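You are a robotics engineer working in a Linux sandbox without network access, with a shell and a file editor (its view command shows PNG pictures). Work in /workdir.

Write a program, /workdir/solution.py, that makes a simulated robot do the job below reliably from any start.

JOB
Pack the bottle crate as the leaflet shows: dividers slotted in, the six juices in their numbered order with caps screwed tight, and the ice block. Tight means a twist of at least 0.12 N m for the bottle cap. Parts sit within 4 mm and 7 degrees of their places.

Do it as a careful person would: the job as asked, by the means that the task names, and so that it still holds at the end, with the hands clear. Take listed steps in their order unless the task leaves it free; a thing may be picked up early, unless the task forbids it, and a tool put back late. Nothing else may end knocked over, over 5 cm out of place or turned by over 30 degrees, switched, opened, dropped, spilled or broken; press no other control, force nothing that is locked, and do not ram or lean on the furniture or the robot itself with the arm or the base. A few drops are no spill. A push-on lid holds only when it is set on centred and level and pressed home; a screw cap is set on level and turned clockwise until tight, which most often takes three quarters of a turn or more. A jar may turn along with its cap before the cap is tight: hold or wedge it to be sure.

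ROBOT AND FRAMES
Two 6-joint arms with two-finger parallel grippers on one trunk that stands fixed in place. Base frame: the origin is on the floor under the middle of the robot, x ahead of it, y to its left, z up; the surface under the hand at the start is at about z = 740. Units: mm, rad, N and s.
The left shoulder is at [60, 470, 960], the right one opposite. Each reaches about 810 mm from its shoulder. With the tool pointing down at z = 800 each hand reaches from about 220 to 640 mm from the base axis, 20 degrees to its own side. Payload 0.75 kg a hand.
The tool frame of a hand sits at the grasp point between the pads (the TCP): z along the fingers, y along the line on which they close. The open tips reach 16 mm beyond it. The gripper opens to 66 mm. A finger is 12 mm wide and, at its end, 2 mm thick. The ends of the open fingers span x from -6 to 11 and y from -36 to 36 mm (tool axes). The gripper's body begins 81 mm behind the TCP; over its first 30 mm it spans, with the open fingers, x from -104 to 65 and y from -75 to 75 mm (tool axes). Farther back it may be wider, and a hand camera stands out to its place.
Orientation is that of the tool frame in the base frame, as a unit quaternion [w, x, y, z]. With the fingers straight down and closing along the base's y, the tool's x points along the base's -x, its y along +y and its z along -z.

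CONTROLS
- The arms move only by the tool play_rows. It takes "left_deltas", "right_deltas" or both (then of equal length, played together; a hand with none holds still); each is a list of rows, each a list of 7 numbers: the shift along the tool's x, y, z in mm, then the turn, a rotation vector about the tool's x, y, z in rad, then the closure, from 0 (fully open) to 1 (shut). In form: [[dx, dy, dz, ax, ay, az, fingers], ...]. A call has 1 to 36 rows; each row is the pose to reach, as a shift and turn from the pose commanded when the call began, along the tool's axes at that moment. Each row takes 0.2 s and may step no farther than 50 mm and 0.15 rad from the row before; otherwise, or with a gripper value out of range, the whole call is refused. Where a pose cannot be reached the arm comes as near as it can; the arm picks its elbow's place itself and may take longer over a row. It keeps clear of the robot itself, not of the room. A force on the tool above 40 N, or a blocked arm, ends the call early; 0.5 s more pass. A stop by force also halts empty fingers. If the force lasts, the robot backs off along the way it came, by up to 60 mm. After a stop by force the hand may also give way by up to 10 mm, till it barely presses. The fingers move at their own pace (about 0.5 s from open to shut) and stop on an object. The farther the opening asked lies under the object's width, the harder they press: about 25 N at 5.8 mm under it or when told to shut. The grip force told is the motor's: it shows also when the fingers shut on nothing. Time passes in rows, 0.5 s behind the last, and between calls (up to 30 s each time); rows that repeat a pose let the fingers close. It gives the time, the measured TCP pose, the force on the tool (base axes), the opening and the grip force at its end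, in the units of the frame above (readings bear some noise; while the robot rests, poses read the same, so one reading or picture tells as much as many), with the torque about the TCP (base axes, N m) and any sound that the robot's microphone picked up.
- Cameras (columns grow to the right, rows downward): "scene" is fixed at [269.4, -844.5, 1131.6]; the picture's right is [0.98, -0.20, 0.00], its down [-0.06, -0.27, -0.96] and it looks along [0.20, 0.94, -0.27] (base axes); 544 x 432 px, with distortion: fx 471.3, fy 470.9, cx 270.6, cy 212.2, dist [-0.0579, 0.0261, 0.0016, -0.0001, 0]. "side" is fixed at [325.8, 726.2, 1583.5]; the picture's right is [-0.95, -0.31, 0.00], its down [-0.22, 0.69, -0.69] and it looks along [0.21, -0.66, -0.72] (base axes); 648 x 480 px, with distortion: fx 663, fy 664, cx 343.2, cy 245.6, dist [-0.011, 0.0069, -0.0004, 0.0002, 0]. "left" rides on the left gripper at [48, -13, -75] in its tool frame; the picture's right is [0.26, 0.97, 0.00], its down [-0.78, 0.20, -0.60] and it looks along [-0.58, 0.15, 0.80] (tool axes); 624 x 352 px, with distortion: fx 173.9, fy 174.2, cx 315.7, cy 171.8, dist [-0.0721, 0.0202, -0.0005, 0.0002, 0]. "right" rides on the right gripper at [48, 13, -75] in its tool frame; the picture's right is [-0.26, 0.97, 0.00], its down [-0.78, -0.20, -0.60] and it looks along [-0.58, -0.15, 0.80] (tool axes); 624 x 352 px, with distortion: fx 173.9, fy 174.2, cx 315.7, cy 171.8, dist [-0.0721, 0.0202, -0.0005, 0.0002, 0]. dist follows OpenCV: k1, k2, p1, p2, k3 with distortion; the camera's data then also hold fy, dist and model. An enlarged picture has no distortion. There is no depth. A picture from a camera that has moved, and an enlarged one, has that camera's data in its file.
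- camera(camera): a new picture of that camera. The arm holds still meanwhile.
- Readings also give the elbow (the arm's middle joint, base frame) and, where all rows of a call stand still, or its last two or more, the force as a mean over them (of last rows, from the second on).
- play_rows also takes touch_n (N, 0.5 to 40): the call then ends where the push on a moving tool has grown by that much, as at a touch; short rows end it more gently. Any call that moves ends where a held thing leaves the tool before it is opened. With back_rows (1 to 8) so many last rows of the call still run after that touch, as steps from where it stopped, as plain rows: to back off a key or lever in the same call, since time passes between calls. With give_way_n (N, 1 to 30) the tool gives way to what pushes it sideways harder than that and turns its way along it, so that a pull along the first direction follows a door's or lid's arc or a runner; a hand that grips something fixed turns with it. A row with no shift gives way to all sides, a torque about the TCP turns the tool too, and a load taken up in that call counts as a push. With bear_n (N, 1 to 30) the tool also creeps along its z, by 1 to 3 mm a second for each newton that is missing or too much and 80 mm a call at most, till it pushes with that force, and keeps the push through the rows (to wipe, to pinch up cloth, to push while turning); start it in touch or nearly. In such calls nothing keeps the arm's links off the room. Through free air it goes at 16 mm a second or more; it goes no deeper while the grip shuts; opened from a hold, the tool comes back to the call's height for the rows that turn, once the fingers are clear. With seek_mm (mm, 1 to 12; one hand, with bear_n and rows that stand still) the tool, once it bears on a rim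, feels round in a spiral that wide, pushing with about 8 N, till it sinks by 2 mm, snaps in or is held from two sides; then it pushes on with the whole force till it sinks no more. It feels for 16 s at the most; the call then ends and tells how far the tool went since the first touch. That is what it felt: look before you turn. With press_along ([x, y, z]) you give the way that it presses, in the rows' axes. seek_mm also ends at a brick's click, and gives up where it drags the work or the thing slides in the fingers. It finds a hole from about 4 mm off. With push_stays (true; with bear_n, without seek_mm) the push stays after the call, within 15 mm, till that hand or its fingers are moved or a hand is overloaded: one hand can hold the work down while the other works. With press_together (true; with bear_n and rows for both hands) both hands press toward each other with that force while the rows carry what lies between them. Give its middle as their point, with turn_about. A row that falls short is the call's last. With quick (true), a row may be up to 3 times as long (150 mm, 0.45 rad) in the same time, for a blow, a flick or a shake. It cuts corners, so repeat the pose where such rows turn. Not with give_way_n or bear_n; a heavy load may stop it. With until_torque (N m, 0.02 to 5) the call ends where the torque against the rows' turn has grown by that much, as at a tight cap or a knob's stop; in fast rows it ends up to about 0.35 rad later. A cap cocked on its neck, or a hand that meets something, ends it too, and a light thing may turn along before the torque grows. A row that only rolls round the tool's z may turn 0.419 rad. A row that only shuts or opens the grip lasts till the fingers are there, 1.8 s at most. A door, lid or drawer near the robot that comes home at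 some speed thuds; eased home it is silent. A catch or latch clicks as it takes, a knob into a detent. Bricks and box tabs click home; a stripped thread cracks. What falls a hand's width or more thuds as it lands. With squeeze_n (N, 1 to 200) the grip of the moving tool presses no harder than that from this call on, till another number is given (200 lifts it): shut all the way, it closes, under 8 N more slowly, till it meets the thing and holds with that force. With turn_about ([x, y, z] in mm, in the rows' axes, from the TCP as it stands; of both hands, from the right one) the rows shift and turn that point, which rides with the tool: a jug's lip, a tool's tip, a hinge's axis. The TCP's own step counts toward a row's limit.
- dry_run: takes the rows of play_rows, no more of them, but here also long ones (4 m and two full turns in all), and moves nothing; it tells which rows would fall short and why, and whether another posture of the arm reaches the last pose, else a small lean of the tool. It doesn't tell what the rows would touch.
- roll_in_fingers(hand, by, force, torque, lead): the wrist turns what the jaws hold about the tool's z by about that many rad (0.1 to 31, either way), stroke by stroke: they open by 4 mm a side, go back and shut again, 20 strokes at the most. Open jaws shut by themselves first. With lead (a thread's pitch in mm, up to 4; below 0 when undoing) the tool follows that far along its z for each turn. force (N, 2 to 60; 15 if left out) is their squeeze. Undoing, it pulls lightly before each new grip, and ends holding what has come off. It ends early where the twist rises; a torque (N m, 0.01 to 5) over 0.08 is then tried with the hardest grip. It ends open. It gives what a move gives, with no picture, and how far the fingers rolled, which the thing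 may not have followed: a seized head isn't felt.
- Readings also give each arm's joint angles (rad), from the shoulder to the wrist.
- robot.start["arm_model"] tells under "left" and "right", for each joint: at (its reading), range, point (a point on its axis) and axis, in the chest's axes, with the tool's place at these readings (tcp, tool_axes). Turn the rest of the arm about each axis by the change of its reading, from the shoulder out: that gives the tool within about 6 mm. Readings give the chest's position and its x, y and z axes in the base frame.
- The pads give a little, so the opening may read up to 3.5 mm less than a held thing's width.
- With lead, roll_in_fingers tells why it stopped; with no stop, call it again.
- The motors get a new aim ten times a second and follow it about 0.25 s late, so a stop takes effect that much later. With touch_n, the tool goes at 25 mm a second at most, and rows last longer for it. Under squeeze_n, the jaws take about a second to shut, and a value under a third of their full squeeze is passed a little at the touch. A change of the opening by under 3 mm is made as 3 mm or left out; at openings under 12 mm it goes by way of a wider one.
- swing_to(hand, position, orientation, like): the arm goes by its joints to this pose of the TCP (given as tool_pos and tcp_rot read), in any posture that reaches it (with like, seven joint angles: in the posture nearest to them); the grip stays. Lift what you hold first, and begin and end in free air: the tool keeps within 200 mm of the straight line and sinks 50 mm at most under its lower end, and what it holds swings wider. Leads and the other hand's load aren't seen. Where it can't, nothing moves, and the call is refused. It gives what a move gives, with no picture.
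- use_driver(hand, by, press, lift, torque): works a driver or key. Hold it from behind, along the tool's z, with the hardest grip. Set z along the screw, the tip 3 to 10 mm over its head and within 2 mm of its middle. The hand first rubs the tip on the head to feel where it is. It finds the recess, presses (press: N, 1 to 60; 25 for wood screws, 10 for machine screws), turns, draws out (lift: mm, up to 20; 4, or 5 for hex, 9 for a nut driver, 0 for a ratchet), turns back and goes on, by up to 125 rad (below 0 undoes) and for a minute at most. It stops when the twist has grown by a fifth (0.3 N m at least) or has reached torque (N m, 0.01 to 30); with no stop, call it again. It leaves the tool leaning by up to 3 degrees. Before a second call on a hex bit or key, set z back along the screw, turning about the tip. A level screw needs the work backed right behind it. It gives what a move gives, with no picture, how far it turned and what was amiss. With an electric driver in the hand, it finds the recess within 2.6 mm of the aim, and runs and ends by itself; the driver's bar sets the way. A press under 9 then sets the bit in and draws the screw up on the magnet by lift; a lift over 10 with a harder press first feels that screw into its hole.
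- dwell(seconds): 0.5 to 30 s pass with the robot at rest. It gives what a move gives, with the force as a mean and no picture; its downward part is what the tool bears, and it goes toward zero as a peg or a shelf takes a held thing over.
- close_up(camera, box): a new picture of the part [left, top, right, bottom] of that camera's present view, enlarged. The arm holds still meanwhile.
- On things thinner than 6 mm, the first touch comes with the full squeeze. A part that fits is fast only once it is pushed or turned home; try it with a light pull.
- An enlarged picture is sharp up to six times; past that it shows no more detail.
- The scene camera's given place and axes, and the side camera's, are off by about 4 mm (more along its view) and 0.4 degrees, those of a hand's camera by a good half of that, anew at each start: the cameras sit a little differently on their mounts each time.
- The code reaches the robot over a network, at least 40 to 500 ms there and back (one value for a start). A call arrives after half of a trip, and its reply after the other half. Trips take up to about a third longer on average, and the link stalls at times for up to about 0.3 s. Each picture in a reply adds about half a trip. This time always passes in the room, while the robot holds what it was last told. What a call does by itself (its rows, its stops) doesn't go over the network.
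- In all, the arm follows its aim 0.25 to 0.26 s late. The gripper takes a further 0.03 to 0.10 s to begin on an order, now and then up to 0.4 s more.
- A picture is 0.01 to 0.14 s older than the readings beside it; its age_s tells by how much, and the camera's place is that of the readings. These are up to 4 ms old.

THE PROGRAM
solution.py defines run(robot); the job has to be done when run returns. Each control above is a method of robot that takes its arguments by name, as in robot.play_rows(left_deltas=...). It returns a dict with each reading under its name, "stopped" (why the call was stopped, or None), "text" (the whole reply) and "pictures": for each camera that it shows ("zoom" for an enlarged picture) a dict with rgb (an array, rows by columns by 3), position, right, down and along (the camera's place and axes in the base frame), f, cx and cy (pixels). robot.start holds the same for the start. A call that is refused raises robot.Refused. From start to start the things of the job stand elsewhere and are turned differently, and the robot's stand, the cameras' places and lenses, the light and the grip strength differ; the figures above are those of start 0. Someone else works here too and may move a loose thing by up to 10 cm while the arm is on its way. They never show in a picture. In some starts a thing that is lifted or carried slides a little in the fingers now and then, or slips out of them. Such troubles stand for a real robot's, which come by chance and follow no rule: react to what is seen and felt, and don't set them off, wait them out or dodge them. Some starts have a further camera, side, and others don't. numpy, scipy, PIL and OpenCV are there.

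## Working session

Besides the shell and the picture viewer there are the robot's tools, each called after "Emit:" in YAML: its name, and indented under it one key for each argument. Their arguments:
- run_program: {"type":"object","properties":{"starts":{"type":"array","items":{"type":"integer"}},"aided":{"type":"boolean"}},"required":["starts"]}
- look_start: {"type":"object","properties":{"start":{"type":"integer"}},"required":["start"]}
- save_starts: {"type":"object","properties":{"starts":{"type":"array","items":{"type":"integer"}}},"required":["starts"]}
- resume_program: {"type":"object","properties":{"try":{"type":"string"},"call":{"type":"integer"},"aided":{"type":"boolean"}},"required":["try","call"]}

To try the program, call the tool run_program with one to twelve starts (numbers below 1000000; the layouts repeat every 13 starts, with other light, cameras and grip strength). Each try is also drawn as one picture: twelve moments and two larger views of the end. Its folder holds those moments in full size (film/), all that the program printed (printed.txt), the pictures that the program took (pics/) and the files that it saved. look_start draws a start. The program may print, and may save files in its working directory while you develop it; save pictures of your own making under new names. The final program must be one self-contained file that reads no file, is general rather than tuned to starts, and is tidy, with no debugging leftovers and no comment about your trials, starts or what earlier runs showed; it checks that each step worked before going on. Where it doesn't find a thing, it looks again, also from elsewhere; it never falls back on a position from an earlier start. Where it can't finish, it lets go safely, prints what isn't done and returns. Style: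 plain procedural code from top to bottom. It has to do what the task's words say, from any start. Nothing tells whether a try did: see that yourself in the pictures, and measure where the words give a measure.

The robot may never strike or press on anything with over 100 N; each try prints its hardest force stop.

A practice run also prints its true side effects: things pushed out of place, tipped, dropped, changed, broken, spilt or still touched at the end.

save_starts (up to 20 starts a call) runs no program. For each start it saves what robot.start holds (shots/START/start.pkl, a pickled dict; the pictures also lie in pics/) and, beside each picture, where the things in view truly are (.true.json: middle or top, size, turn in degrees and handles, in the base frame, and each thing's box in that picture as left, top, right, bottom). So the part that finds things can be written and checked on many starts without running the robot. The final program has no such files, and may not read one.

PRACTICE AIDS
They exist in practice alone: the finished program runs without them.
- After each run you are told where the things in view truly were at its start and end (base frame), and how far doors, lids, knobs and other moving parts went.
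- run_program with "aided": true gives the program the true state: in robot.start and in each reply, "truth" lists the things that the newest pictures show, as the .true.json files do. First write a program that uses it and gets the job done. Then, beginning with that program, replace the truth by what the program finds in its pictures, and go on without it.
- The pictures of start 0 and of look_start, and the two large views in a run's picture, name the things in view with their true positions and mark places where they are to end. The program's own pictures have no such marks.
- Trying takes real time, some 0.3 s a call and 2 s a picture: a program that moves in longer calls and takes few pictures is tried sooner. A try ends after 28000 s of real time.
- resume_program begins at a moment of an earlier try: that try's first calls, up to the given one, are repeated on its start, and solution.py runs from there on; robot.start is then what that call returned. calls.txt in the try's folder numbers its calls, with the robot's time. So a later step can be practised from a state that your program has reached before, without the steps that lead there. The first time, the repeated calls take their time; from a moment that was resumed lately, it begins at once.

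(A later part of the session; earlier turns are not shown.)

```bash
cd /workdir && cat src/pz_job.py
```

```text
# ---------------------------------------------------------------- the steps of the job

RIM = HEIGHT["crate"] - FLOOR
RISE = {"long": RIM + 8, "short": RIM + 8, "bottle": 138.0, "ice": 142.0, "cap": 142.0}
SEARCH = ((0, 0), (0, 0), (1.2, 0), (-1.2, 0), (0, 1.2), (0, -1.2))
AIM = {"long": 0.9, "short": 0.9, "bottle": 1.3, "ice": 1.3, "cap": 2.5}


def awkwardness(crate, slack=0.0):
    """How hard a crate in this pose is to pack; None if the hands can't do it."""
    divider_hand = nearest_hand(world["rack"]["T"][:3, 3])
    cells, ice = seat_places(crate, "bottle"), seat_places(crate, "ice")
    slots = [] if all(map(packed, DIVIDERS)) else seat_places(crate, "long") + seat_places(crate, "short")
    if (corners(dict(kind="crate", T=crate))[:, 0].min() < PLATFORM[0] + 35 - slack
            or any(reach_to(nearest_hand(p), p) > UPRIGHT_REACH - 10 + slack for p in cells + ice)
            or any(reach_to(divider_hand, p) > UPRIGHT_REACH + slack for p in slots)):
        return None
    cost = sum(np.clip((reach_to(nearest_hand(world[name]["T"][:3, 3]), p) - 560) / 120, 0, 1.2) ** 2 for name, p in zip(BOTTLES, cells))
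    able = {hand: sum(reach_to(hand, p) < UPRIGHT_REACH - 10 for p in cells) for hand in SIDE}
    return cost + 2 * sum(max(sum(nearest_hand(world[name]["T"][:3, 3]) == hand for name in CAPS) - able[hand], 0) for hand in SIDE)


def clear_and_slide(name, handle, options):
    """Slide a thing to the best of the goals, after setting aside what is in the way."""

    def examine(option):
        near = obstacles(swept(name, option["goal"]), around(name), 12)
        return None if near is None or gap_to_clutter(swept(name, option["goal"])) < 10 else 1.5 * len(near)

    for option in itertools.islice(best_first(options, examine), 15):
        goal = option["goal"]
        plan = with_room(name, lambda: plan_slide(name, handle, goal), goal if name == "crate" else world["crate"]["T"])
        if plan:
            return slide_thing(plan)
    raise Trouble(f"the {name} can't be brought within reach")


def bring_crate_near():
    start = level(world["crate"]["T"])
    if awkwardness(start, 15 if packed("long") else 10) is not None:
        return
    options = []
    for x, y, _ in table_grid((380, 0), (100, 200), 20):
        for turn in np.radians([0, -15, 15, -30, 30, -45, 45, -60, 60]):
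            goal = upright(x, y, TABLE, yaw_of(start) + turn)
            cost = awkwardness(goal)
            if cost is not None:
                options.append(dict(goal=goal, cost=cost + abs(turn) + norm(goal[:3, 3] - start[:3, 3]) / 200))
    clear_and_slide("crate", "crate", options)


def seats_for(name, seat):
    turns = {"bottle": 4, "cap": 12}.get(world[name]["kind"], 2)
    return [seat @ upright(0, 0, 0, 2 * PI * k / turns) for k in range(turns)]


def bring_rack_near():
    """Slide the rack till the dividers in it can be taken with the fingers square on them."""
    start, hand = level(world["rack"]["T"]), nearest_hand(world["rack"]["T"][:3, 3])
    inside = [thing for thing in world.values() if thing.get("base") == "rack"]
    options = []
    for x, y, _ in table_grid(start[:2, 3], (180, 180), 12):
        for turn in np.radians([0, -12, 12, -24, 24]):
            goal = upright(x, y, TABLE, yaw_of(start) + turn)
            far = goal @ max(inside, key=lambda thing: reach_to(hand, thing["T"][:3, 3]))["seat"]
            if 520 < reach_to(hand, far[:3, 3]) < 670:
                leans = [lean for lean in LEANS[:3] for heading in (0, PI)
                         if reach_to(hand, wrist_of(far @ pinch((0, 0, 48), heading, lean))) < REACH - 22]
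                if leans:
                    options.append(dict(goal=goal, cost=norm(goal[:3, 3] - start[:3, 3]) / 60 + abs(turn) + 2 * leans[0]))
    clear_and_slide("rack", min(inside, key=lambda thing: reach_to(hand, thing["T"][:3, 3]))["name"], options)


# ---------------------------------------------------------------- putting things in

def seat_pose(hand, base, seat):
    """Where the held thing is to be; a cap keeps the turn about its axis that it has."""
    T, held = world[base]["T"] @ seat, held_things()[0]
    return T @ upright(0, 0, 0, yaw_of(inv(T) @ held["T"])) if held["kind"] == "cap" else T


def off_seat(hand, base, seat):
    return inv(seat_pose(hand, base, seat)) @ held_things()[0]["T"]


def hold_at(hand, base, seat):
    return tool_for(hand, seat_pose(hand, base, seat))


def check_held(hand, base):
    for _ in range(2):
        if measure_held(hand, True, None if base == "crate" else base):
            return
        carry(hand, raised(tool(hand), 6), 6)
    raise Trouble(f"the {arms[hand]['held']} was not seen in the fingers")


def line_up(hand, base, seat, within):
    """Hold the thing at this seat in the air, by what both cameras see."""
    for _ in range(4):
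        check_held(hand, base)
        D = off_seat(hand, base, seat)
        foot = corners(dict(held_things()[0], T=np.eye(4)))[::2]
        error = np.abs(apply(D, foot) - foot).max(0)
        trace("line up", D[:3, 3], rotvec(D) / DEG)  #DBG
        if error[:2].max() < within and error[2] < 2 + within and angle_between(D, np.eye(4)) < within * 1.5 * DEG:
            return
        goal = hold_at(hand, base, seat)
        carry(hand, goal, 8)
        settle(hand, goal, 0.5 * within, 2)


def lower(hand, base, seat, step):
    """Bring the held thing to the seat; tells how far it stays above it."""
    goal = hold_at(hand, base, seat)
    carry(hand, goal, step, False)
    trace("lowered", seat[2, 3], tool(hand)[:3, 3] - goal[:3, 3], link["now"][hand + "_contact_force"])  #DBG
    return tool(hand)[2, 3] - goal[2, 3]


def ease_in(hand, seat, drop):
    """Lower the held thing from the rim to its seat in short steps; tells whether nothing held it up."""
    if lower(hand, "crate", raised(seat, RIM - 13), 5) > 4:
        return False
    check_held(hand, "crate")
    foot = corners(dict(held_things()[0], T=off_seat(hand, "crate", raised(seat, RIM - 13))))[::2]
    trace("entered", foot[:, 2].max(), foot.mean(0))  #DBG
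    if foot[:, 2].max() > 5:
        return False
    arms[hand]["plan"]["entered"] = True
    heights = np.linspace(RIM - 13, drop - 2, 4 if drop else 5)[1:]
    return all(lower(hand, "crate", raised(seat, height), 6) < 5 + max(2 - height, 0) / 2 for height in heights)


def enter(hand, seat, drop):
    """Line the held thing up over its seat in the crate and ease it in; where it catches, try a little to each side."""
    kind = world[arms[hand]["held"]]["kind"]
    for x, y in SEARCH:
        arms[hand]["plan"]["entered"] = False
        line_up(hand, "crate", shift(x, y, RIM + 8) @ seat, AIM[kind])
        if ease_in(hand, shift(x, y, 0) @ seat, drop):
            return
        trace("CAUGHT")  #DBG
        carry(hand, within_reach(hand, raised(tool(hand), RIM + 12 - off_seat(hand, "crate", seat)[2, 3])), 8, False)
    raise Trouble(f"the {arms[hand]['held']} does not go in")


def seat_error(hand, name, seat):
    """How a thing that was let go in the crate lies in the frame of its seat; None if it is not seen there."""
    thing = dict(world[name], slack=(2, 2, 6, 0.05, 0.05, 0.1))
    points = THING_BALLS[thing["kind"]][::2, :3]
    views = look_into_crate(hand, apply(thing["T"], points[points[:, 2] > 50]))
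    guesses = [world["crate"]["T"] @ raised(seat, z) for z in (0, 6, 12)]
    thing = best_fit(views, thing, guesses, in_the_way(name), ((6, 5, 4, 3, 2.5),))
    refine_together(views, [thing])
    D = inv(world["crate"]["T"] @ seat) @ thing["T"]
    trace("seated", name, len(views), D[:3, 3], rotvec(D) / DEG, thing["score"], thing["count"], thing["spread"][:3], truth_error(thing))  #DBG
    return D if thing["score"] > 0.8 * GOOD[thing["kind"]] else None


def plan_into_crate(name, seat):
    kind = world[name]["kind"]
    plan = plan_move(name, seats_for(name, world["crate"]["T"] @ seat), RISE[kind], max_drop=24 if kind == "ice" else 0)
    return plan and dict(plan, seat=inv(world["crate"]["T"]) @ plan["goal"])


def note_packed(name, seat):
    world[name].update(base="crate", seat=seat)
    put_down(name, world["crate"]["T"] @ seat)


def press_home(hand, name, seat, error):
    """Push a divider or the ice block down with the shut fingers, near its higher end."""
    kind = world[name]["kind"]
    top = world["crate"]["T"] @ seat @ shift(-math.copysign(0.25 * HALF_LENGTH[kind], error[0, 2]), 0, HEIGHT[kind])
    things, rise = others_than(name), error[2, 3] + 15
    for lean, heading in itertools.product(LEANS[:3], np.radians([90, 270, 0, 180])):
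        goal = top @ tool_at((0, 0, 0), heading, lean) @ shift(-FINGER_X, 0, -TIP)
        if strain(hand, (goal, raised(goal, rise + 45))) is not None and gap_to_things(coming_to(hand, goal, 0), things) > 1.5:
            set_fingers(hand, 0)
            travel(hand, raised(goal, rise + 45))
            slide(hand, raised(goal, rise), 15)
            settle(hand, raised(goal, rise))
            slide(hand, raised(goal, -6), 4, False)
            slide(hand, raised(goal, rise + 45), 15)
            set_fingers(hand, OPENING)
            return


def put_in_crate(plan):
    name, hand, seat = plan["name"], plan["hand"], plan["seat"]
    kind = world[name]["kind"]
    travel(hand, hold_at(hand, "crate", raised(seat, RISE[kind])))
    if RISE[kind] > RIM + 8:
        line_up(hand, "crate", raised(seat, RISE[kind]), 4.0)
        lower(hand, "crate", raised(seat, RIM + 8), 15)
    enter(hand, seat, plan["drop"])
    note_packed(let_go(hand, 6 if plan["drop"] else 10), seat)
    set_fingers(hand, OPENING)
    for _ in range(2):
        error = seat_error(hand, name, seat)
        if error is None or kind == "bottle" or error[2, 3] + HALF_LENGTH[kind] * abs(error[0, 2]) < 3.5:
            break
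        trace("PRESS HOME", name)  #DBG
        press_home(hand, name, seat, error)


# ---------------------------------------------------------------- screwing caps on

CAP_ON, CAP_TIGHT, CAP_HOLD = 119.0, 115.5, 19.0
LEAD, THREAD = 0.47, 7.5
PRESS = 3.0
ROLL = 2.65
WRIST_STIFFNESS = 8.5
TIGHT = 0.28
WEDGED = 19.5 * DEG
HOOK = 18 * DEG


def roll_of(hand):
    """The wrist's angle, clockwise from above."""
    return -SIDE[hand] * joints(hand)[5]


def twist(hand, angle, sink=0.0):
    """Push the tool so far down, then turn it clockwise; tells the torque against it."""
    aim = arms[hand]["aim"] @ shift(0, 0, sink)
    steps = int(abs(angle) / 0.39) + 1
    stopped = play(hand, ([aim] if sink else []) + [aim @ upright(0, 0, 0, angle * min(i + 1, steps) / steps) for i in range(steps + 1)])
    if stopped:
        raise Trouble(f"the {hand} hand was stopped while turning: {stopped}")
    lag = -SIDE[hand] * (inverse(hand, arms[hand]["aim"], np.inf)[5] - link["now"][hand + "_joint angles"][6])
    return (WRIST_STIFFNESS * lag + link["now"][hand + "_moment"][2]) / 2


def over_cap(hand, bottle, turned):
    """The tool's pose over the middle of the bottle's cell, at the height of a cap that was turned so far."""
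    height = max(CAP_ON - LEAD * turned, CAP_TIGHT) + CAP_HOLD
    return tool_at(apply(world["crate"]["T"], (*CELLS[BOTTLES.index(bottle) + 1], FLOOR + height)), yaw_of(tool(hand) @ pose(rot_y(PI))))


def regrip(hand, bottle, turned):
    """With the fingers open round the cap, wind the wrist back and grip it."""
    set_fingers(hand, THICKNESS["cap"] + 12)
    settle(hand, over_cap(hand, bottle, turned), 2.0, 2)
    twist(hand, -ROLL - roll_of(hand))
    settle(hand, over_cap(hand, bottle, turned), 1.0)
    trace("centred", tool(hand)[:3, 3] - over_cap(hand, bottle, turned)[:3, 3])  #DBG
    take_hold(hand, cap_of(bottle), THICKNESS["cap"])


def tighten(hand, bottle, turned):
    """Turn the cap till it is tight; tells by how much, or None if it never gets tight."""
    torques = [0.0]
    for _ in range(60):
        step = 0.1 if torques[-1] > 0.13 else 0.3 if 6.2 < turned < 12 else 1.05 if turned < 6.2 else 0.6
        if roll_of(hand) + step > ROLL + 0.1 or (turned < 6.2 and roll_of(hand) > ROLL - 0.6):
            regrip(hand, bottle, turned)
        torques.append(twist(hand, step, LEAD * step * (turned < THREAD)))
        turned += step
        if torques[-1] > TIGHT or min(torques[-4:]) > 0.19:
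            trace("tight", turned, np.round(torques, 2).tolist(), "z", tool(hand)[2, 3], link["now"][hand + "_contact_force"])  #DBG
            return turned
    return None


def straighten(hand):
    """A bottle turns along with its cap till it wedges in its cell; turn it back. Tells whether the cap stayed tight."""
    square = roll_of(hand) - WEDGED
    torques = twist(hand, -0.5 * WEDGED - 0.04), twist(hand, square - roll_of(hand))
    trace("straighten", np.round(torques, 2).tolist())  #DBG
    return min(torques) > -0.13


def cap_height(hand, bottle):
    """How high the cap sits on its bottle, as the cameras show it; None if they don't."""
    cap = dict(world[cap_of(bottle)], slack=(2, 2, 3, 0.01, 0.01, 0.01))
    views = look_into_crate(hand, apply(world[bottle]["T"], np.vstack([ring(24, (70, 90)), ring(CAP_RADIUS, (115, 135))])))
    standing = fit_standing(views, bottle, np.radians([0, -10, 10]))
    cap = best_fit(views, cap, [raised(standing["T"], CAP_TIGHT + z) for z in (0, 3)], in_the_way(cap["name"]), ((6, 5, 4, 3, 2.5),))
    refine_together(views, [standing, cap])
    height = (inv(standing["T"]) @ cap["T"])[2, 3]
    trace("capped", bottle, len(views), height, cap["score"], standing["score"], truth_error(cap), truth_error(standing), truth_error(world["crate"]))  #DBG
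    return height if cap["score"] > 0.8 * GOOD["cap"] and standing["score"] > 0.8 * GOOD["bottle"] else None


def plan_cap(bottle, cap, hand):
    return plan_move(cap, seats_for(cap, raised(level(world[bottle]["T"], TABLE + FLOOR), CAP_ON)), 35, max_lean=0.01, hands=[hand])


def hook_over(hand, bottle):
    """Tip the cap, catch the neck with its low edge, level it about that edge and press it down."""
    top = seat_pose(hand, bottle, shift(0, 0, HEIGHT["bottle"]))
    low = top[:3, :3].T @ tool(hand)[:3, 1] * (1, 1, 0)
    low *= math.copysign(1 / norm(low), top[:3, :3] @ low @ (SHOULDER[hand] - top[:3, 3]))
    axis = cross(np.array([0, 0, 1.0]), low)

    def edge_at(out, z, tilt):
        return tool_for(hand, top @ pose(rot(tilt * axis), (NECK_RADIUS + 1 + out) * low + (0, 0, z)) @ shift(*-(NECK_RADIUS + 1) * low))

    stages = [edge_at(4, 5, HOOK), edge_at(3.5, -3, HOOK), edge_at(-2.5, -4.5, HOOK), edge_at(-3.5, -6, 0.7 * HOOK), edge_at(-3, -7, 0.2 * HOOK),
              edge_at(0, CAP_ON - HEIGHT["bottle"] - PRESS, 0)]
    carry(hand, stages[0], 8)
    settle(hand, stages[0], 1.0, 2)
    for stage in stages[1:]:
        carry(hand, stage, 3, False)
        trace("stage", tool(hand)[:3, 3] - stage[:3, 3], "low", top[:3, :3] @ low)  #DBG
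    trace("hooked", tool(hand)[:3, 3] - stages[-1][:3, 3], link["now"][hand + "_contact_force"])  #DBG
    if not measure_held(hand, True, bottle):
        return tool(hand)[2, 3] - stages[-1][2, 3] < PRESS + 2
    D = off_seat(hand, bottle, shift(0, 0, CAP_ON))
    trace("sits", D[:3, 3], tilt_of(D) / DEG)  #DBG
    return D[2, 3] < 4 and tilt_of(D) < 9 * DEG and norm(D[:2, 3]) < 6


def wound_back(hand, T):
    """The tool's pose T, rolled so that the wrist has all its clockwise turn ahead."""
    return T @ upright(0, 0, 0, -ROLL + SIDE[hand] * inverse(hand, T, np.inf)[5])


def set_cap_on(plan, bottle):
    hand, cap, seat = plan["hand"], plan["name"], shift(0, 0, CAP_ON)
    pick(plan)
    travel(hand, wound_back(hand, tool_for(hand, raised(plan["goal"], 30))))
    line_up(hand, bottle, raised(seat, 22), AIM["cap"])
    if not hook_over(hand, bottle):
        raise Trouble(f"the cap did not go on the {bottle}")
    arms[hand].update(held=None, grip=None)
    world[cap].update(base=bottle, seat=seat, T=world[bottle]["T"] @ seat, turned=0.6)
    twist(hand, 0.6)
    slide(hand, over_cap(hand, bottle, 2.0), free=False)


def grip_cap(hand, bottle, turned):
    """Come down on a cap that sits on its bottle and grip it."""
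    set_fingers(hand, THICKNESS["cap"] + 12)
    slide(hand, over_cap(hand, bottle, turned), 10)
    regrip(hand, bottle, turned)


def screw_tight(hand, bottle):
    """Screw down the cap that the hand grips and leave the bottle square in its cell; in doubt, grip and try it again."""
    cap = world[cap_of(bottle)]
    for attempt in range(3):
        turned = tighten(hand, bottle, cap["turned"])
        if turned is None:
            raise Trouble(f"the cap of the {bottle} does not get tight")
        sure = straighten(hand) and (turned > THREAD or turned < cap["turned"] + 1.2)
        cap.update(turned=turned, seat=shift(0, 0, CAP_TIGHT), T=raised(world[bottle]["T"], CAP_TIGHT))
        set_fingers(hand, THICKNESS["cap"] + 12)
        settle(hand, over_cap(hand, bottle, turned), 2.5, 1)
        slide(hand, within_reach(hand, raised(tool(hand), 45)), 15)
        set_fingers(hand, OPENING)
        height = cap_height(hand, bottle)
        if attempt == 2 or (sure and (attempt or (height is not None and height < CAP_TIGHT + 3))):
            break
        trace("RETIGHTEN", sure, height)  #DBG
        grip_cap(hand, bottle, turned)
    cap["tight"] = True


def go_back_to_cap(bottle):
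    """Finish a cap that was set on but not seen to be tight."""
    hand, cap = nearest_hand(world[bottle]["T"][:3, 3]), world[cap_of(bottle)]
    travel(hand, wound_back(hand, tool_at(apply(cap["T"], (0, 0, CAP_HOLD + 45)))))
    look_into_crate(hand, corners(cap))
    grip_cap(hand, bottle, cap["turned"])
    screw_tight(hand, bottle)


# ---------------------------------------------------------------- the job

def packed(name):
    return world.get(name, {}).get("base") == "crate"


def cap_of(bottle):
    return next((name for name, thing in world.items() if thing.get("base") == bottle), None)


def capped(bottle):
    return world.get(cap_of(bottle), {}).get("tight", False)


def take_for_crate(name, seat):
    """Pick a thing up for its seat; if no hand can do both in one go, bring the thing nearer first."""
    for last_try in (False, False, True):
        plan = with_room(name, lambda: plan_into_crate(name, seat), world["crate"]["T"])
        if plan or last_try:
            break
        if world[name].get("base") == "rack":
            bring_rack_near()
        else:
            set_aside(name, users_of(name, world["crate"]["T"]), world["crate"]["T"])
    if plan is None:
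        raise Trouble(f"no hand can put the {name} in")
    pick(plan)
    return plan


def pack(name, seat):
    if not packed(name):
        put_in_crate(next((arm["plan"] for arm in arms.values() if arm["held"] == name), None) or take_for_crate(name, seat))
        checkpoint(name)  #DBG


def upright_hands(name):
    """The hands that reach a thing with their fingers straight down."""
    place, reach = world[name]["T"][:3, 3], UPRIGHT_REACH + 12 * (name in CAPS)
    return [hand for hand in SIDE if reach_to(hand, place) < reach] or [nearest_hand(place)]


def cap_next_bottle():
    """Cap the bottle and take the cap that leave the most choice for the rest."""

    def effort(choice):
        bottle, cap, hand = choice
        far = reach_to(hand, world[cap]["T"][:3, 3])
        return (5 * (far > UPRIGHT_REACH + 12) + 5 * (hand not in upright_hands(cap))
                + len(upright_hands(bottle)) + 0.5 * len(upright_hands(cap)) + far / 1000)

    choices = sorted(((bottle, cap, hand) for bottle in BOTTLES if not cap_of(bottle) for hand in upright_hands(bottle)
                      for cap in CAPS if not world[cap].get("base")), key=effort)
    plans = ((plan_cap(*choice), choice) for choice in choices if effort(choice) < 5)
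    bottle, cap, hand = next((choice for plan, choice in plans if plan and not plan["obstacles"]), choices[0])
    for last_try in (False, False, True):
        plan = with_room(cap, lambda: plan_cap(bottle, cap, hand), world["crate"]["T"])
        if plan or last_try:
            break
        set_aside(cap, [hand], world["crate"]["T"])
    if plan is None:
        raise Trouble(f"no hand can cap the {bottle}")
    set_cap_on(plan, bottle)
    screw_tight(hand, bottle)
    checkpoint(cap)  #DBG


def pack_crate():
    """All the steps that are not done yet, in the leaflet's order."""
    bring_crate_near()
    free_the_shut_in(world["crate"]["T"])
    for name, seat in zip(DIVIDERS, SEATS["long"] + SEATS["short"]):
        pack(name, seat)
    for name, (x, y) in zip(BOTTLES, CELLS.values()):
        pack(name, shift(x, y, FLOOR))
    while not all(map(capped, BOTTLES)):
        loose = next((bottle for bottle in BOTTLES if cap_of(bottle) and not capped(bottle)), None)
        if loose:
            go_back_to_cap(loose)
        else:
            cap_next_bottle()
    pack("ice", SEATS["ice"][0])


# ---------------------------------------------------------------- setbacks and the end

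SETBACKS = 12


def back_off(hand):
    """Take a hand clear of the things: upward with what it holds, else with opened fingers."""
    arm = arms[hand]
    if arm["held"] and not still_holds(hand):
        world[arm["held"]]["lost"] = arm["plan"]
        arm.update(held=None, grip=None)
    if arm["held"]:
        foot = corners(held_things()[0])[:, 2].min()
        over_crate = gap_to_things(moved_balls(held_things()[0]["T"], THING_BALLS[held_things()[0]["kind"]]) * (1, 1, 0, 0) + (0, 0, TABLE, 0),
                                   [world["crate"]]) < 10
        clear = TABLE + (FLOOR + RISE[held_things()[0]["kind"]] if over_crate else LIFT)
        if foot < clear:
            slide(hand, within_reach(hand, raised(tool(hand), clear - foot)), 10)
        return
    if tool(hand)[2, 3] < TABLE + 180:
        set_fingers(hand, width(hand) + 10)
        slide(hand, within_reach(hand, backed(tool(hand))), 15)
    set_fingers(hand, OPENING)


def put_back(hand):
    plan = arms[hand]["plan"]
    arms[hand]["grip"] = plan["grip"]["T"] if plan["name"] in CAPS else arms[hand]["grip"]
    set_down(hand, plan["origin"])
    set_fingers(hand, OPENING)


def recover():
    """Free the hands, but for a divider that can't be stood on the table, and find all things anew."""
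    for hand in SIDE:
        back_off(hand)
    for hand, arm in arms.items():
        if arm["held"] and arm["held"] not in DIVIDERS:
            put_back(hand)
    for name in list(world):
        plan = world[name].pop("lost", None)
        if plan and "seat" in plan and plan.get("entered"):
            note_packed(name, plan["seat"])
    look_again()
    checkpoint("recovered")  #DBG


def finish():
    for hand in SIDE:
        try:
            back_off(hand)
            if arms[hand]["held"]:
                put_back(hand)
            travel(hand, resting_pose(hand))
        except Trouble as trouble:
            print(f"The {hand} hand stays where it is: {trouble}.")
    undone = ([f"the {name} is not in the crate" for name in DIVIDERS + BOTTLES + ["ice"] if not packed(name)]
              + [f"the {name} has no tight cap" for name in BOTTLES if not capped(name)])
    print("Not done: " + "; ".join(undone) + "." if undone else "The crate is packed.")


def run(robot):
    connect(robot)
    for setback in range(SETBACKS):
        try:
            if "crate" not in world:
                look_round()
                checkpoint("survey")  #DBG
            else:
                recover()
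            pack_crate()
            break
        except Trouble as trouble:
            print(f"Setback: {trouble}.")
            trace("SETBACK", repr(trouble), [f.name for f in _tb.extract_tb(trouble.__traceback__)][2:])  #DBG
            checkpoint("setback")  #DBG
    finish()
```

```bash
cd /workdir && cat src/p2_shapes.py src/p3_fit.py
```

```text
# ---------------------------------------------------------------- the things' shapes
# Each thing's frame lies in the middle of its foot, z up. The crate has its ice
# compartment toward +x and its label toward -y.

TABLE = 740.0
FLOOR = 6.0
CELLS = {n + 1: (-72.0 + 56 * (n % 3), -28.0 + 56 * (n // 3)) for n in range(6)}
SEATS = {"long": [upright(-16, 0, FLOOR)],
         "short": [upright(-44, 0, FLOOR, PI / 2), upright(12, 0, FLOOR, PI / 2)],
         "ice": [upright(85, 0, FLOOR, PI / 2)]}
RACK_SLOTS = {"short a": -36.0, "short b": 0.0, "long": 36.0}
HALF_LENGTH = {"long": 81.5, "short": 53.5, "ice": 50.0}
HEIGHT = {"crate": 66.0, "long": 58.0, "short": 58.0, "bottle": 128.0, "cap": 16.0, "ice": 88.0, "rack": 22.0}
CAP_RADIUS = 16.5
NECK_RADIUS = 13.3


def block(x0, x1, y0, y1, z0, z1):
    return [[x0, y0, z0], [x1, y1, z1]]


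def centred(hx, hy, z0, z1):
    return block(-hx, hx, -hy, hy, z0, z1)


RAILS = [block(-50, 50, y + s * 5.5 - 3, y + s * 5.5 + 3, 6, 22) for y in RACK_SLOTS.values() for s in (-1, 1)]
SOLIDS = {kind: np.array(blocks, float) for kind, blocks in {
    "crate": [block(-106, 106, -62, -54, 0, 66), block(-106, 106, 54, 62, 0, 66), block(-106, -98, -62, 62, 0, 66),
              block(98, 106, -62, 62, 0, 66), block(66, 72, -62, 62, 0, 66), centred(106, 62, 0, FLOOR)],
    "rack": [centred(60.3, 53.2, 0, 6)] + RAILS,
    "long": [centred(81.5, 2, 0, 58)],
    "short": [centred(53.5, 2, 0, 58)],
    "ice": [centred(49, 10, 0, 87)],
    "bottle": [centred(23.3, 15, 0, 89), centred(15, 23.3, 0, 89), centred(20.3, 20.3, 0, 89), centred(15, 15, 88, 96),
               centred(11.8, 5, 88, 128), centred(5, 11.8, 88, 128), centred(9, 9, 88, 128)],
    "cap": [centred(15, 6.3, 0, 16), centred(6.3, 15, 0, 16), centred(11.5, 11.5, 0, 16)],
}.items()}
EXTENT = {kind: norm(blocks[:, 1].max(0) - blocks[:, 0].min(0)) / 2 for kind, blocks in SOLIDS.items()}

# Slices of a finger: from z, to z, half width, inner face, outer face (beyond the half opening).
FINGER = [(8, 16, 7.5, 0, 5.5), (0, 8, 10, 0.8, 9), (-12, 0, 14, 1.6, 15), (-28, -12, 19.5, 2.8, 21),
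          (-60, -28, 28, 4.4, 28), (-78, -60, 22, 7, 28)]
FINGER_X = 3.0
HAND_BODY = np.array([block(-25, 25, -75, 75, -100, -75), block(-112, 35, -24, 24, -140, -95), block(40, 64, -25, 25, -95, -70),
                      block(-34, 34, -34, 34, -230, -95)], float)


def finger_blocks(width):
    return np.array([block(FINGER_X - hx, FINGER_X + hx, *sorted((s * (width / 2 + a), s * (width / 2 + b))), z0, z1)
                     for z0, z1, hx, a, b in FINGER for s in (-1, 1)])


def segment(a, b, step=3.0):
    """Points along a straight edge, each followed by the edge's direction."""
    a, b = np.array(a, float), np.array(b, float)
    n = max(1, int(norm(b - a) / step))
    return np.hstack([a + (np.arange(n)[:, None] + 0.5) / n * (b - a), np.ones((n, 1)) * (b - a) / norm(b - a)])


def finger_edges():
    """The outline of the open fingers as their own camera sees it."""
    parts = []
    for s in (-1, 1):
        far, near = np.array([-1.88, s * 33.26, TIP]), np.array([8.55, s * 33.26, TIP])
        far_edge, near_edge = np.array([-0.322, s * 0.08, -1]), np.array([0.193, s * 0.468, -1])
        parts += [segment(far + 3 * far_edge, far + 22 * far_edge, 0.7), segment(near + near_edge, near + 22 * near_edge, 0.7),
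                  segment(0.85 * far + 0.15 * near, 0.1 * far + 0.9 * near, 0.4)]
    return np.vstack(parts)


def outline(half, radius, z, step=2.5):
    """Points round a level square with rounded corners (a circle if half == radius)."""
    core, parts = half - radius, []
    n = max(2, int(radius * PI / 2 / step))
    for k in range(4):
        a = (np.arange(n) + 0.5) / n * PI / 2
        arc = np.c_[core + radius * np.cos(a), core + radius * np.sin(a), np.full(n, z), -np.sin(a), np.cos(a), np.zeros(n)]
        part = np.vstack([arc, segment((half, -core, z), (half, core, z), step)]) if core else arc
        parts.append((part.reshape(-1, 3) @ rot_z(k * PI / 2).T).reshape(-1, 6))
    return np.vstack(parts)


def facing(edge, eye, rise=0.0):
    """The part of an outline whose wall, sloping inward by rise, is turned to the eye."""
    normal = np.c_[edge[:, 4], -edge[:, 3], np.full(len(edge), rise)]
    sight = eye - edge[:, :3]
    return edge[(normal * sight).sum(1) > 0.06 * np.linalg.norm(sight, axis=1)]


def rounded_silhouette(a, b, radius, eye, outward=(), step=2.5):
    """Where the eye's rays graze a cylinder from a to b, on the side given by the outward directions."""
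    a, b = np.array(a, float), np.array(b, float)
    axis = (b - a) / norm(b - a)
    to_eye = eye - a - axis * ((eye - a) @ axis)
    if norm(to_eye) < 1.05 * radius:
        return []
    u, c = to_eye / norm(to_eye), radius / norm(to_eye)
    normals = [c * u + s * math.sqrt(1 - c * c) * cross(axis, u) for s in (-1, 1)]
    return [segment(a + radius * n, b + radius * n, step) for n in normals if all(n @ o >= 0 for o in outward)]


def box_edges(lo, hi, step=3.0, margin=2.0):
    parts = []
    for i in range(3):
        if hi[i] - lo[i] > 3 * margin:
            for u in (lo, hi):
                for v in (lo, hi):
                    a = np.zeros(3)
                    a[(i + 1) % 3], a[(i + 2) % 3] = u[(i + 1) % 3], v[(i + 2) % 3]
                    parts.append(segment(a + np.eye(3)[i] * (lo[i] + margin), a + np.eye(3)[i] * (hi[i] - margin), step))
    return parts


def plate_edges(kind):
    h, parts = HALF_LENGTH[kind], []
    slots, z0, z1 = ((-28, 28), 30, 54) if kind == "long" else ((0,), 4, 28)
    stops = [-h] + list(slots) + [h]
    broken = [(a + 5, b - 5) for a, b in zip(stops, stops[1:])]
    for y in (-2, 2):
        parts += [segment((a, y, 58), (b, y, 58)) for a, b in (broken if kind == "long" else [(4 - h, h - 4)])]
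        parts += [segment((a, y, 0), (b, y, 0)) for a, b in (broken if kind == "short" else [(4 - h, h - 4)])]
        parts += [segment((x, y, 4), (x, y, 54), 2.0) for x in (-h, h)]
    return parts


def crate_edges():
    parts = box_edges((-106, -62, 0), (106, 62, 66))
    parts += [segment((-96, y, 66), (96, y, 66)) for y in (-54, 54)]
    return parts + [segment((x, -52, 66), (x, 52, 66)) for x in (-98, 66, 72, 98)]


def rack_edges():
    parts = box_edges((-60.3, -53.2, 0), (60.3, 53.2, 6))
    return parts + [segment((lo[0] + 2, y, 22), (hi[0] - 2, y, 22), 5.0) for lo, hi in RAILS for y in (lo[1], hi[1])]


SHARP_EDGES = {"crate": np.vstack(crate_edges()), "rack": np.vstack(rack_edges()),
               "long": np.vstack(plate_edges("long")), "short": np.vstack(plate_edges("short"))}
BODY_CORNER = 10.0
BOTTLE_RINGS = [(outline(23.4, BODY_CORNER, 1.0), 0.0), (outline(24.1, BODY_CORNER, 47.6), 0.0), (outline(24.1, BODY_CORNER, 85.7), 0.0),
                (outline(15.3, 15.3, 104.3), 0.5)]
SHOULDER_RING, NECK_TOP = outline(23.4, BODY_CORNER, 90.0), outline(12.9, 12.9, 127.8, 1.5)
CAP_TOP, CAP_FOOT = outline(16.4, 16.4, 15.7, 1.5), outline(16.5, 16.5, 0.2, 1.5)
ICE_ROUND = 5.0


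def edges_of(kind, eye):
    """Edge points of a thing as seen from the eye, both in the thing's frame."""
    if kind in SHARP_EDGES:
        return SHARP_EDGES[kind]
    if kind == "cap":
        return np.vstack([CAP_TOP, facing(CAP_FOOT, eye)] + rounded_silhouette((0, 0, 1), (0, 0, 15), CAP_RADIUS, eye, (), 1.5))
    if kind == "bottle":
        parts = [NECK_TOP, facing(SHOULDER_RING * (1, 1, 1, -1, -1, 1), eye, 0.0)] + [facing(ring, eye, rise) for ring, rise in BOTTLE_RINGS]
        parts += rounded_silhouette((0, 0, 108), (0, 0, 126), NECK_RADIUS, eye)
        c = 23.5 - BODY_CORNER
        for x in (-1, 1):
            for y in (-1, 1):
                parts += rounded_silhouette((c * x, c * y, 5), (c * x, c * y, 88), BODY_CORNER, eye, ((x, 0, 0), (0, y, 0)))
        return np.vstack(parts)
    half, middle, axes, parts = np.array([50, 11, 44]) - ICE_ROUND, np.array([0, 0, 44]), np.eye(3), []
    for i in range(3):
        for s in (-1, 1):
            for t in (-1, 1):
                u, v = s * axes[(i + 1) % 3], t * axes[(i + 2) % 3]
                a = middle + (u + v) * half
                parts += rounded_silhouette(a - axes[i] * half, a + axes[i] * half, ICE_ROUND, eye, (u, v), 2.0)
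    return np.vstack(parts)


# ---------------------------------------------------------------- fitting shapes to pictures
# A view is a picture with its camera's pose "T"; a thing has a "kind" and a pose "T".
# Both carry "slack": how far (mm, rad) the fit may shift and turn them.

STANDING = (8, 8, 0.3, 0.002, 0.002, 0.15)
LOOSE = (8, 8, 8, 0.15, 0.15, 0.15)
FIXED = (0.01,) * 3 + (1e-4,) * 3
CALIBRATED = (1.2, 1.2, 1.2, 0.004, 0.004, 0.004)
UNCALIBRATED = (12, 12, 12, 0.07, 0.07, 0.07)


def pixels(view, P):
    Y = apply(inv(view["T"]), P)
    return Y[..., :2] / np.maximum(Y[..., 2:], 1.0) * view["f"] + view["c"], Y


def in_frame(view, u, Y, margin=3):
    h, w = view["rgb"].shape[:2]
    return (Y[..., 2] > 20) & (u[..., 0] > margin) & (u[..., 0] < w - 1 - margin) & (u[..., 1] > margin) & (u[..., 1] < h - 1 - margin)


def grid_pixels(view, grid, P):
    """Row and column, in the picture with a rim of one pixel, of the points P shifted to each place of the grid."""
    back = inv(view["T"])
    x, y, z = apply(back, grid).T.astype(np.float32)[..., None] + (back[:3, :3] @ P.T).astype(np.float32)[:, None]
    scale = np.float32(view["f"]) / np.maximum(z, np.float32(0.01))
    return tuple(np.clip(v * scale + np.float32(c + 1.5), 0, size + 1).astype(np.int32)
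                 for v, c, size in zip((y, x), view["c"][::-1], view["rgb"].shape))


def lookup(image, u):
    u = np.asarray(u, np.float32)
    return cv2.remap(image, u[..., 0], u[..., 1], cv2.INTER_LINEAR, borderValue=0)


def gradients(view):
    if "gradients" not in view:
        soft = np.log(cv2.GaussianBlur(view["rgb"].astype(np.float32), (0, 0), 0.8) + 25)
        view["gradients"] = cv2.Sobel(soft, cv2.CV_32F, 1, 0) / 8, cv2.Sobel(soft, cv2.CV_32F, 0, 1) / 8
    return view["gradients"]


def hidden(P, eye, T, blocks, shrink=0.3):
    """Which points have one of the blocks between them and the eye."""
    back = inv(T)
    eye = apply(back, eye)
    d = (apply(back, P) - eye).T[:, None]
    d = 1 / np.where(np.abs(d) < 1e-9, 1e-9, d).astype(np.float32)
    a, b = ((side - eye).T[..., None].astype(np.float32) * d for side in (blocks[:, 0] + shrink, blocks[:, 1] - shrink))
    enter, leave = np.minimum(a, b).max(0), np.maximum(a, b).min(0)
    return ((np.minimum(leave, 1) > enter) & (leave > 0)).any(0)


def unhidden(view, P, others):
    """Which points lie in the picture, behind neither the hands nor the other things."""
    eye = view["T"][:3, 3]
    seen = in_frame(view, *pixels(view, P))
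    for T, blocks in view["hands"]:
        seen[seen] = ~hidden(P[seen], eye, view["T"] @ T, blocks, -1.0)
    if seen.any():
        middle = P.mean(0)
        ray, size = middle - eye, np.linalg.norm(P - middle, axis=1).max()
        for other in others:
            d = other["T"][:3, 3] + other["T"][:3, 2] * HEIGHT[other["kind"]] / 2 - eye
            if norm(d - ray * min(max(d @ ray / (ray @ ray), 0), 1)) < size + EXTENT[other["kind"]]:
                seen[seen] = ~hidden(P[seen], eye, other["T"], SOLIDS[other["kind"]])
    return seen


def seen_edges(view, thing, others):
    edges = thing["edges"] if "edges" in thing else edges_of(thing["kind"], apply(inv(thing["T"]), view["T"][:3, 3]))
    return edges[unhidden(view, apply(thing["T"], edges[:, :3]), others)]


def project_edges(view, T, edges):
    P = apply(T, edges[:, :3])
    u, Y = pixels(view, P)
    t = pixels(view, P + 0.5 * edges[:, 3:] @ T[:3, :3].T)[0] - u
    t /= np.linalg.norm(t, axis=1, keepdims=True) + 1e-9
    return P, Y, u, np.c_[-t[:, 1], t[:, 0]]


def match_edges(view, u, n, reach):
    """Distance along each normal to the likeliest edge of that direction, and that edge's strength."""
    s = np.arange(-reach, reach + 0.01, 0.5 if reach < 7 else 1.0)
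    gx, gy = (lookup(g, u[:, None] + s[None, :, None] * n[:, None]) for g in gradients(view))
    nx, ny = n[:, None, :1].astype(np.float32), n[:, None, 1:].astype(np.float32)
    across, along = (np.sqrt(g * g @ np.ones(3, np.float32)) for g in (gx * nx + gy * ny, gy * nx - gx * ny))
    strength = np.maximum(across - along, 0)
    strength[:, 1:-1] *= (across[:, 1:-1] >= across[:, :-2]) & (across[:, 1:-1] > across[:, 2:])
    strength[:, [0, -1]] = 0
    merit = np.minimum(strength, 0.05 + 0.1 * strength) * np.exp(-0.5 * (s / (0.7 * reach)) ** 2)
    i, j = np.arange(len(u)), np.clip(merit.argmax(1), 1, len(s) - 2)
    curve = np.minimum(across[i, j - 1] - 2 * across[i, j] + across[i, j + 1], -1e-9)
    return s[j] + (s[1] - s[0]) * np.clip(0.5 * (across[i, j - 1] - across[i, j + 1]) / curve, -1, 1), strength[i, j]


def fit(views, things, others=(), reaches=(10, 8, 6, 4, 3, 2.5, 2.5)):
    """Move views and things, within their slack, till the things' edges lie on the pictures' edges.

    Each thing gets a "score" (the share of its visible edges that was found), a "count" of
    visible edge points and a "spread" (the uncertainty of its pose).
    """
    items = list(views) + list(things)
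    others = [t for t in things if t["kind"] in SOLIDS] + [o for o in others if all(o.get("name") != t.get("name") for t in things)]
    pivots = [apply(v["T"], (0, 0, 90)) for v in views] + [apply(t["T"], (0, 0, HEIGHT.get(t["kind"], 0) / 2)) for t in things]
    prior = 1 / np.concatenate([item["slack"] for item in items]) ** 2
    moved, edges = np.zeros(len(prior)), {}
    for turn, reach in enumerate(reaches):
        rows, errors, weights, owners = [], [], [], []
        for i, view in enumerate(views):
            for k, thing in enumerate(things, len(views)):
                if turn % 3 == 0:
                    edges[i, k] = seen_edges(view, thing, others)
                if len(edges[i, k]) < 3:
                    continue
                P, Y, u, n = project_edges(view, thing["T"], edges[i, k])
                error, strength = match_edges(view, u, n, reach)
                G = (np.c_[n, -(n * Y[:, :2]).sum(1) / Y[:, 2]] * view["f"] / Y[:, 2:]) @ view["T"][:3, :3].T
                J = np.zeros((len(P), len(prior)))
                J[:, 6 * i:6 * i + 6] = -np.c_[G, cross(P - pivots[i], G)]
                J[:, 6 * k:6 * k + 6] = np.c_[G, cross(P - pivots[k], G)]
                rows.append(J)
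                errors.append(error)
                weights.append(np.clip((strength - 0.005) / 0.012, 0, 1))
                owners.append(np.full(len(P), k))
        if not rows:
            for thing in things:
                thing.update(score=0.0, count=0, spread=np.array(thing["slack"], float))
            return
        J, error, weight, owner = np.vstack(rows), np.concatenate(errors), np.concatenate(weights), np.concatenate(owners)
        step = np.zeros(len(prior))
        for scale in (0.6, 0.45, 0.35, 0.3):
            w = 0.5 * weight / (1 + ((error - J @ step) / (scale * reach + 0.3)) ** 2) ** 2
            H = (J.T * w) @ J + np.diag(prior)
            step = np.linalg.solve(H, (J.T * w) @ error - prior * moved)
        moved += step
        for k, item in enumerate(items):
            item["T"] = nudge(item["T"], step[6 * k:6 * k + 6], pivots[k])
            pivots[k] = pivots[k] + step[6 * k:6 * k + 3]
    found = weight * (np.abs(error - J @ step) < 1.3)
    spread = np.sqrt(np.diag(np.linalg.inv(H)))
    for k, thing in enumerate(things, len(views)):
        count = int((owner == k).sum())
        thing.update(score=float(found[owner == k].sum() / max(count, 20)), count=count, spread=spread[6 * k:6 * k + 6])


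def edge_maps(view, blur):
    """Edge strength for eight directions, smeared so that a near miss counts."""
    if ("maps", blur) not in view:
        gx, gy = gradients(view)
        xx, xy, yy = (cv2.transform(p, np.ones((1, 3))) for p in (gx * gx, gx * gy, gy * gy))
        maps = []
        for a in np.arange(8) * PI / 8:
            across = np.maximum(xx * math.cos(a) ** 2 + xy * math.sin(2 * a) + yy * math.sin(a) ** 2, 0)
            strength = np.clip(np.sqrt(across) - 1.5 * np.sqrt(np.maximum(xx + yy - across, 0)) - 0.003, 0, 0.03) / 0.03
            strength = cv2.dilate(strength, np.ones((2 * blur - 1, 2 * blur - 1), np.uint8))
            maps.append(cv2.GaussianBlur(strength, (0, 0), blur))
        maps = np.array(maps)
        view["maps", blur] = np.pad((maps - 0.6 * maps.mean(0)).astype(np.float16), ((0, 0), (1, 1), (1, 1)))
    return view["maps", blur]


def sweep(views, thing, radius, yaws=(0.0,), others=(), step=2.0, blur=2, keep=3, parts=None):
    """The likeliest poses of a thing, slid over the table within the radius and turned by the yaws."""
    line = np.arange(-(radius // step), radius // step + 1) * step
    grid = np.array([(x, y, 0) for x in line for y in line if x * x + y * y <= radius ** 2 + 1])
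    others = [o for o in others if o.get("name") != thing.get("name")]
    found = []
    for yaw in yaws:
        T = nudge(thing["T"], np.array([0, 0, 0, 0, 0, yaw]), thing["T"][:3, 3])
        group = [dict(kind=kind, T=T @ offset) for kind, offset in parts or [(thing["kind"], np.eye(4))]]
        total, count = np.zeros(len(grid)), 0
        for view in views:
            for member in group:
                edges = seen_edges(view, member, group + others)
                edges = edges[::1 + len(edges) * len(group) // 130]
                if len(edges):
                    P, _, _, n = project_edges(view, member["T"], edges)
                    direction = np.rint(np.arctan2(n[:, 1], n[:, 0]) / (PI / 8)).astype(int) % 8
                    total += edge_maps(view, blur)[(direction, *grid_pixels(view, grid, P))].sum(1, dtype=np.float32)
                    count += len(edges)
        total /= count + 20
        for _ in range(keep):
            best = total.argmax()
            found.append((total[best], shift(*grid[best]) @ T))
            total[np.linalg.norm(grid - grid[best], axis=1) < 2.5 * step] = -1
    return [T for _, T in sorted(found, key=lambda item: -item[0])[:keep]]
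```

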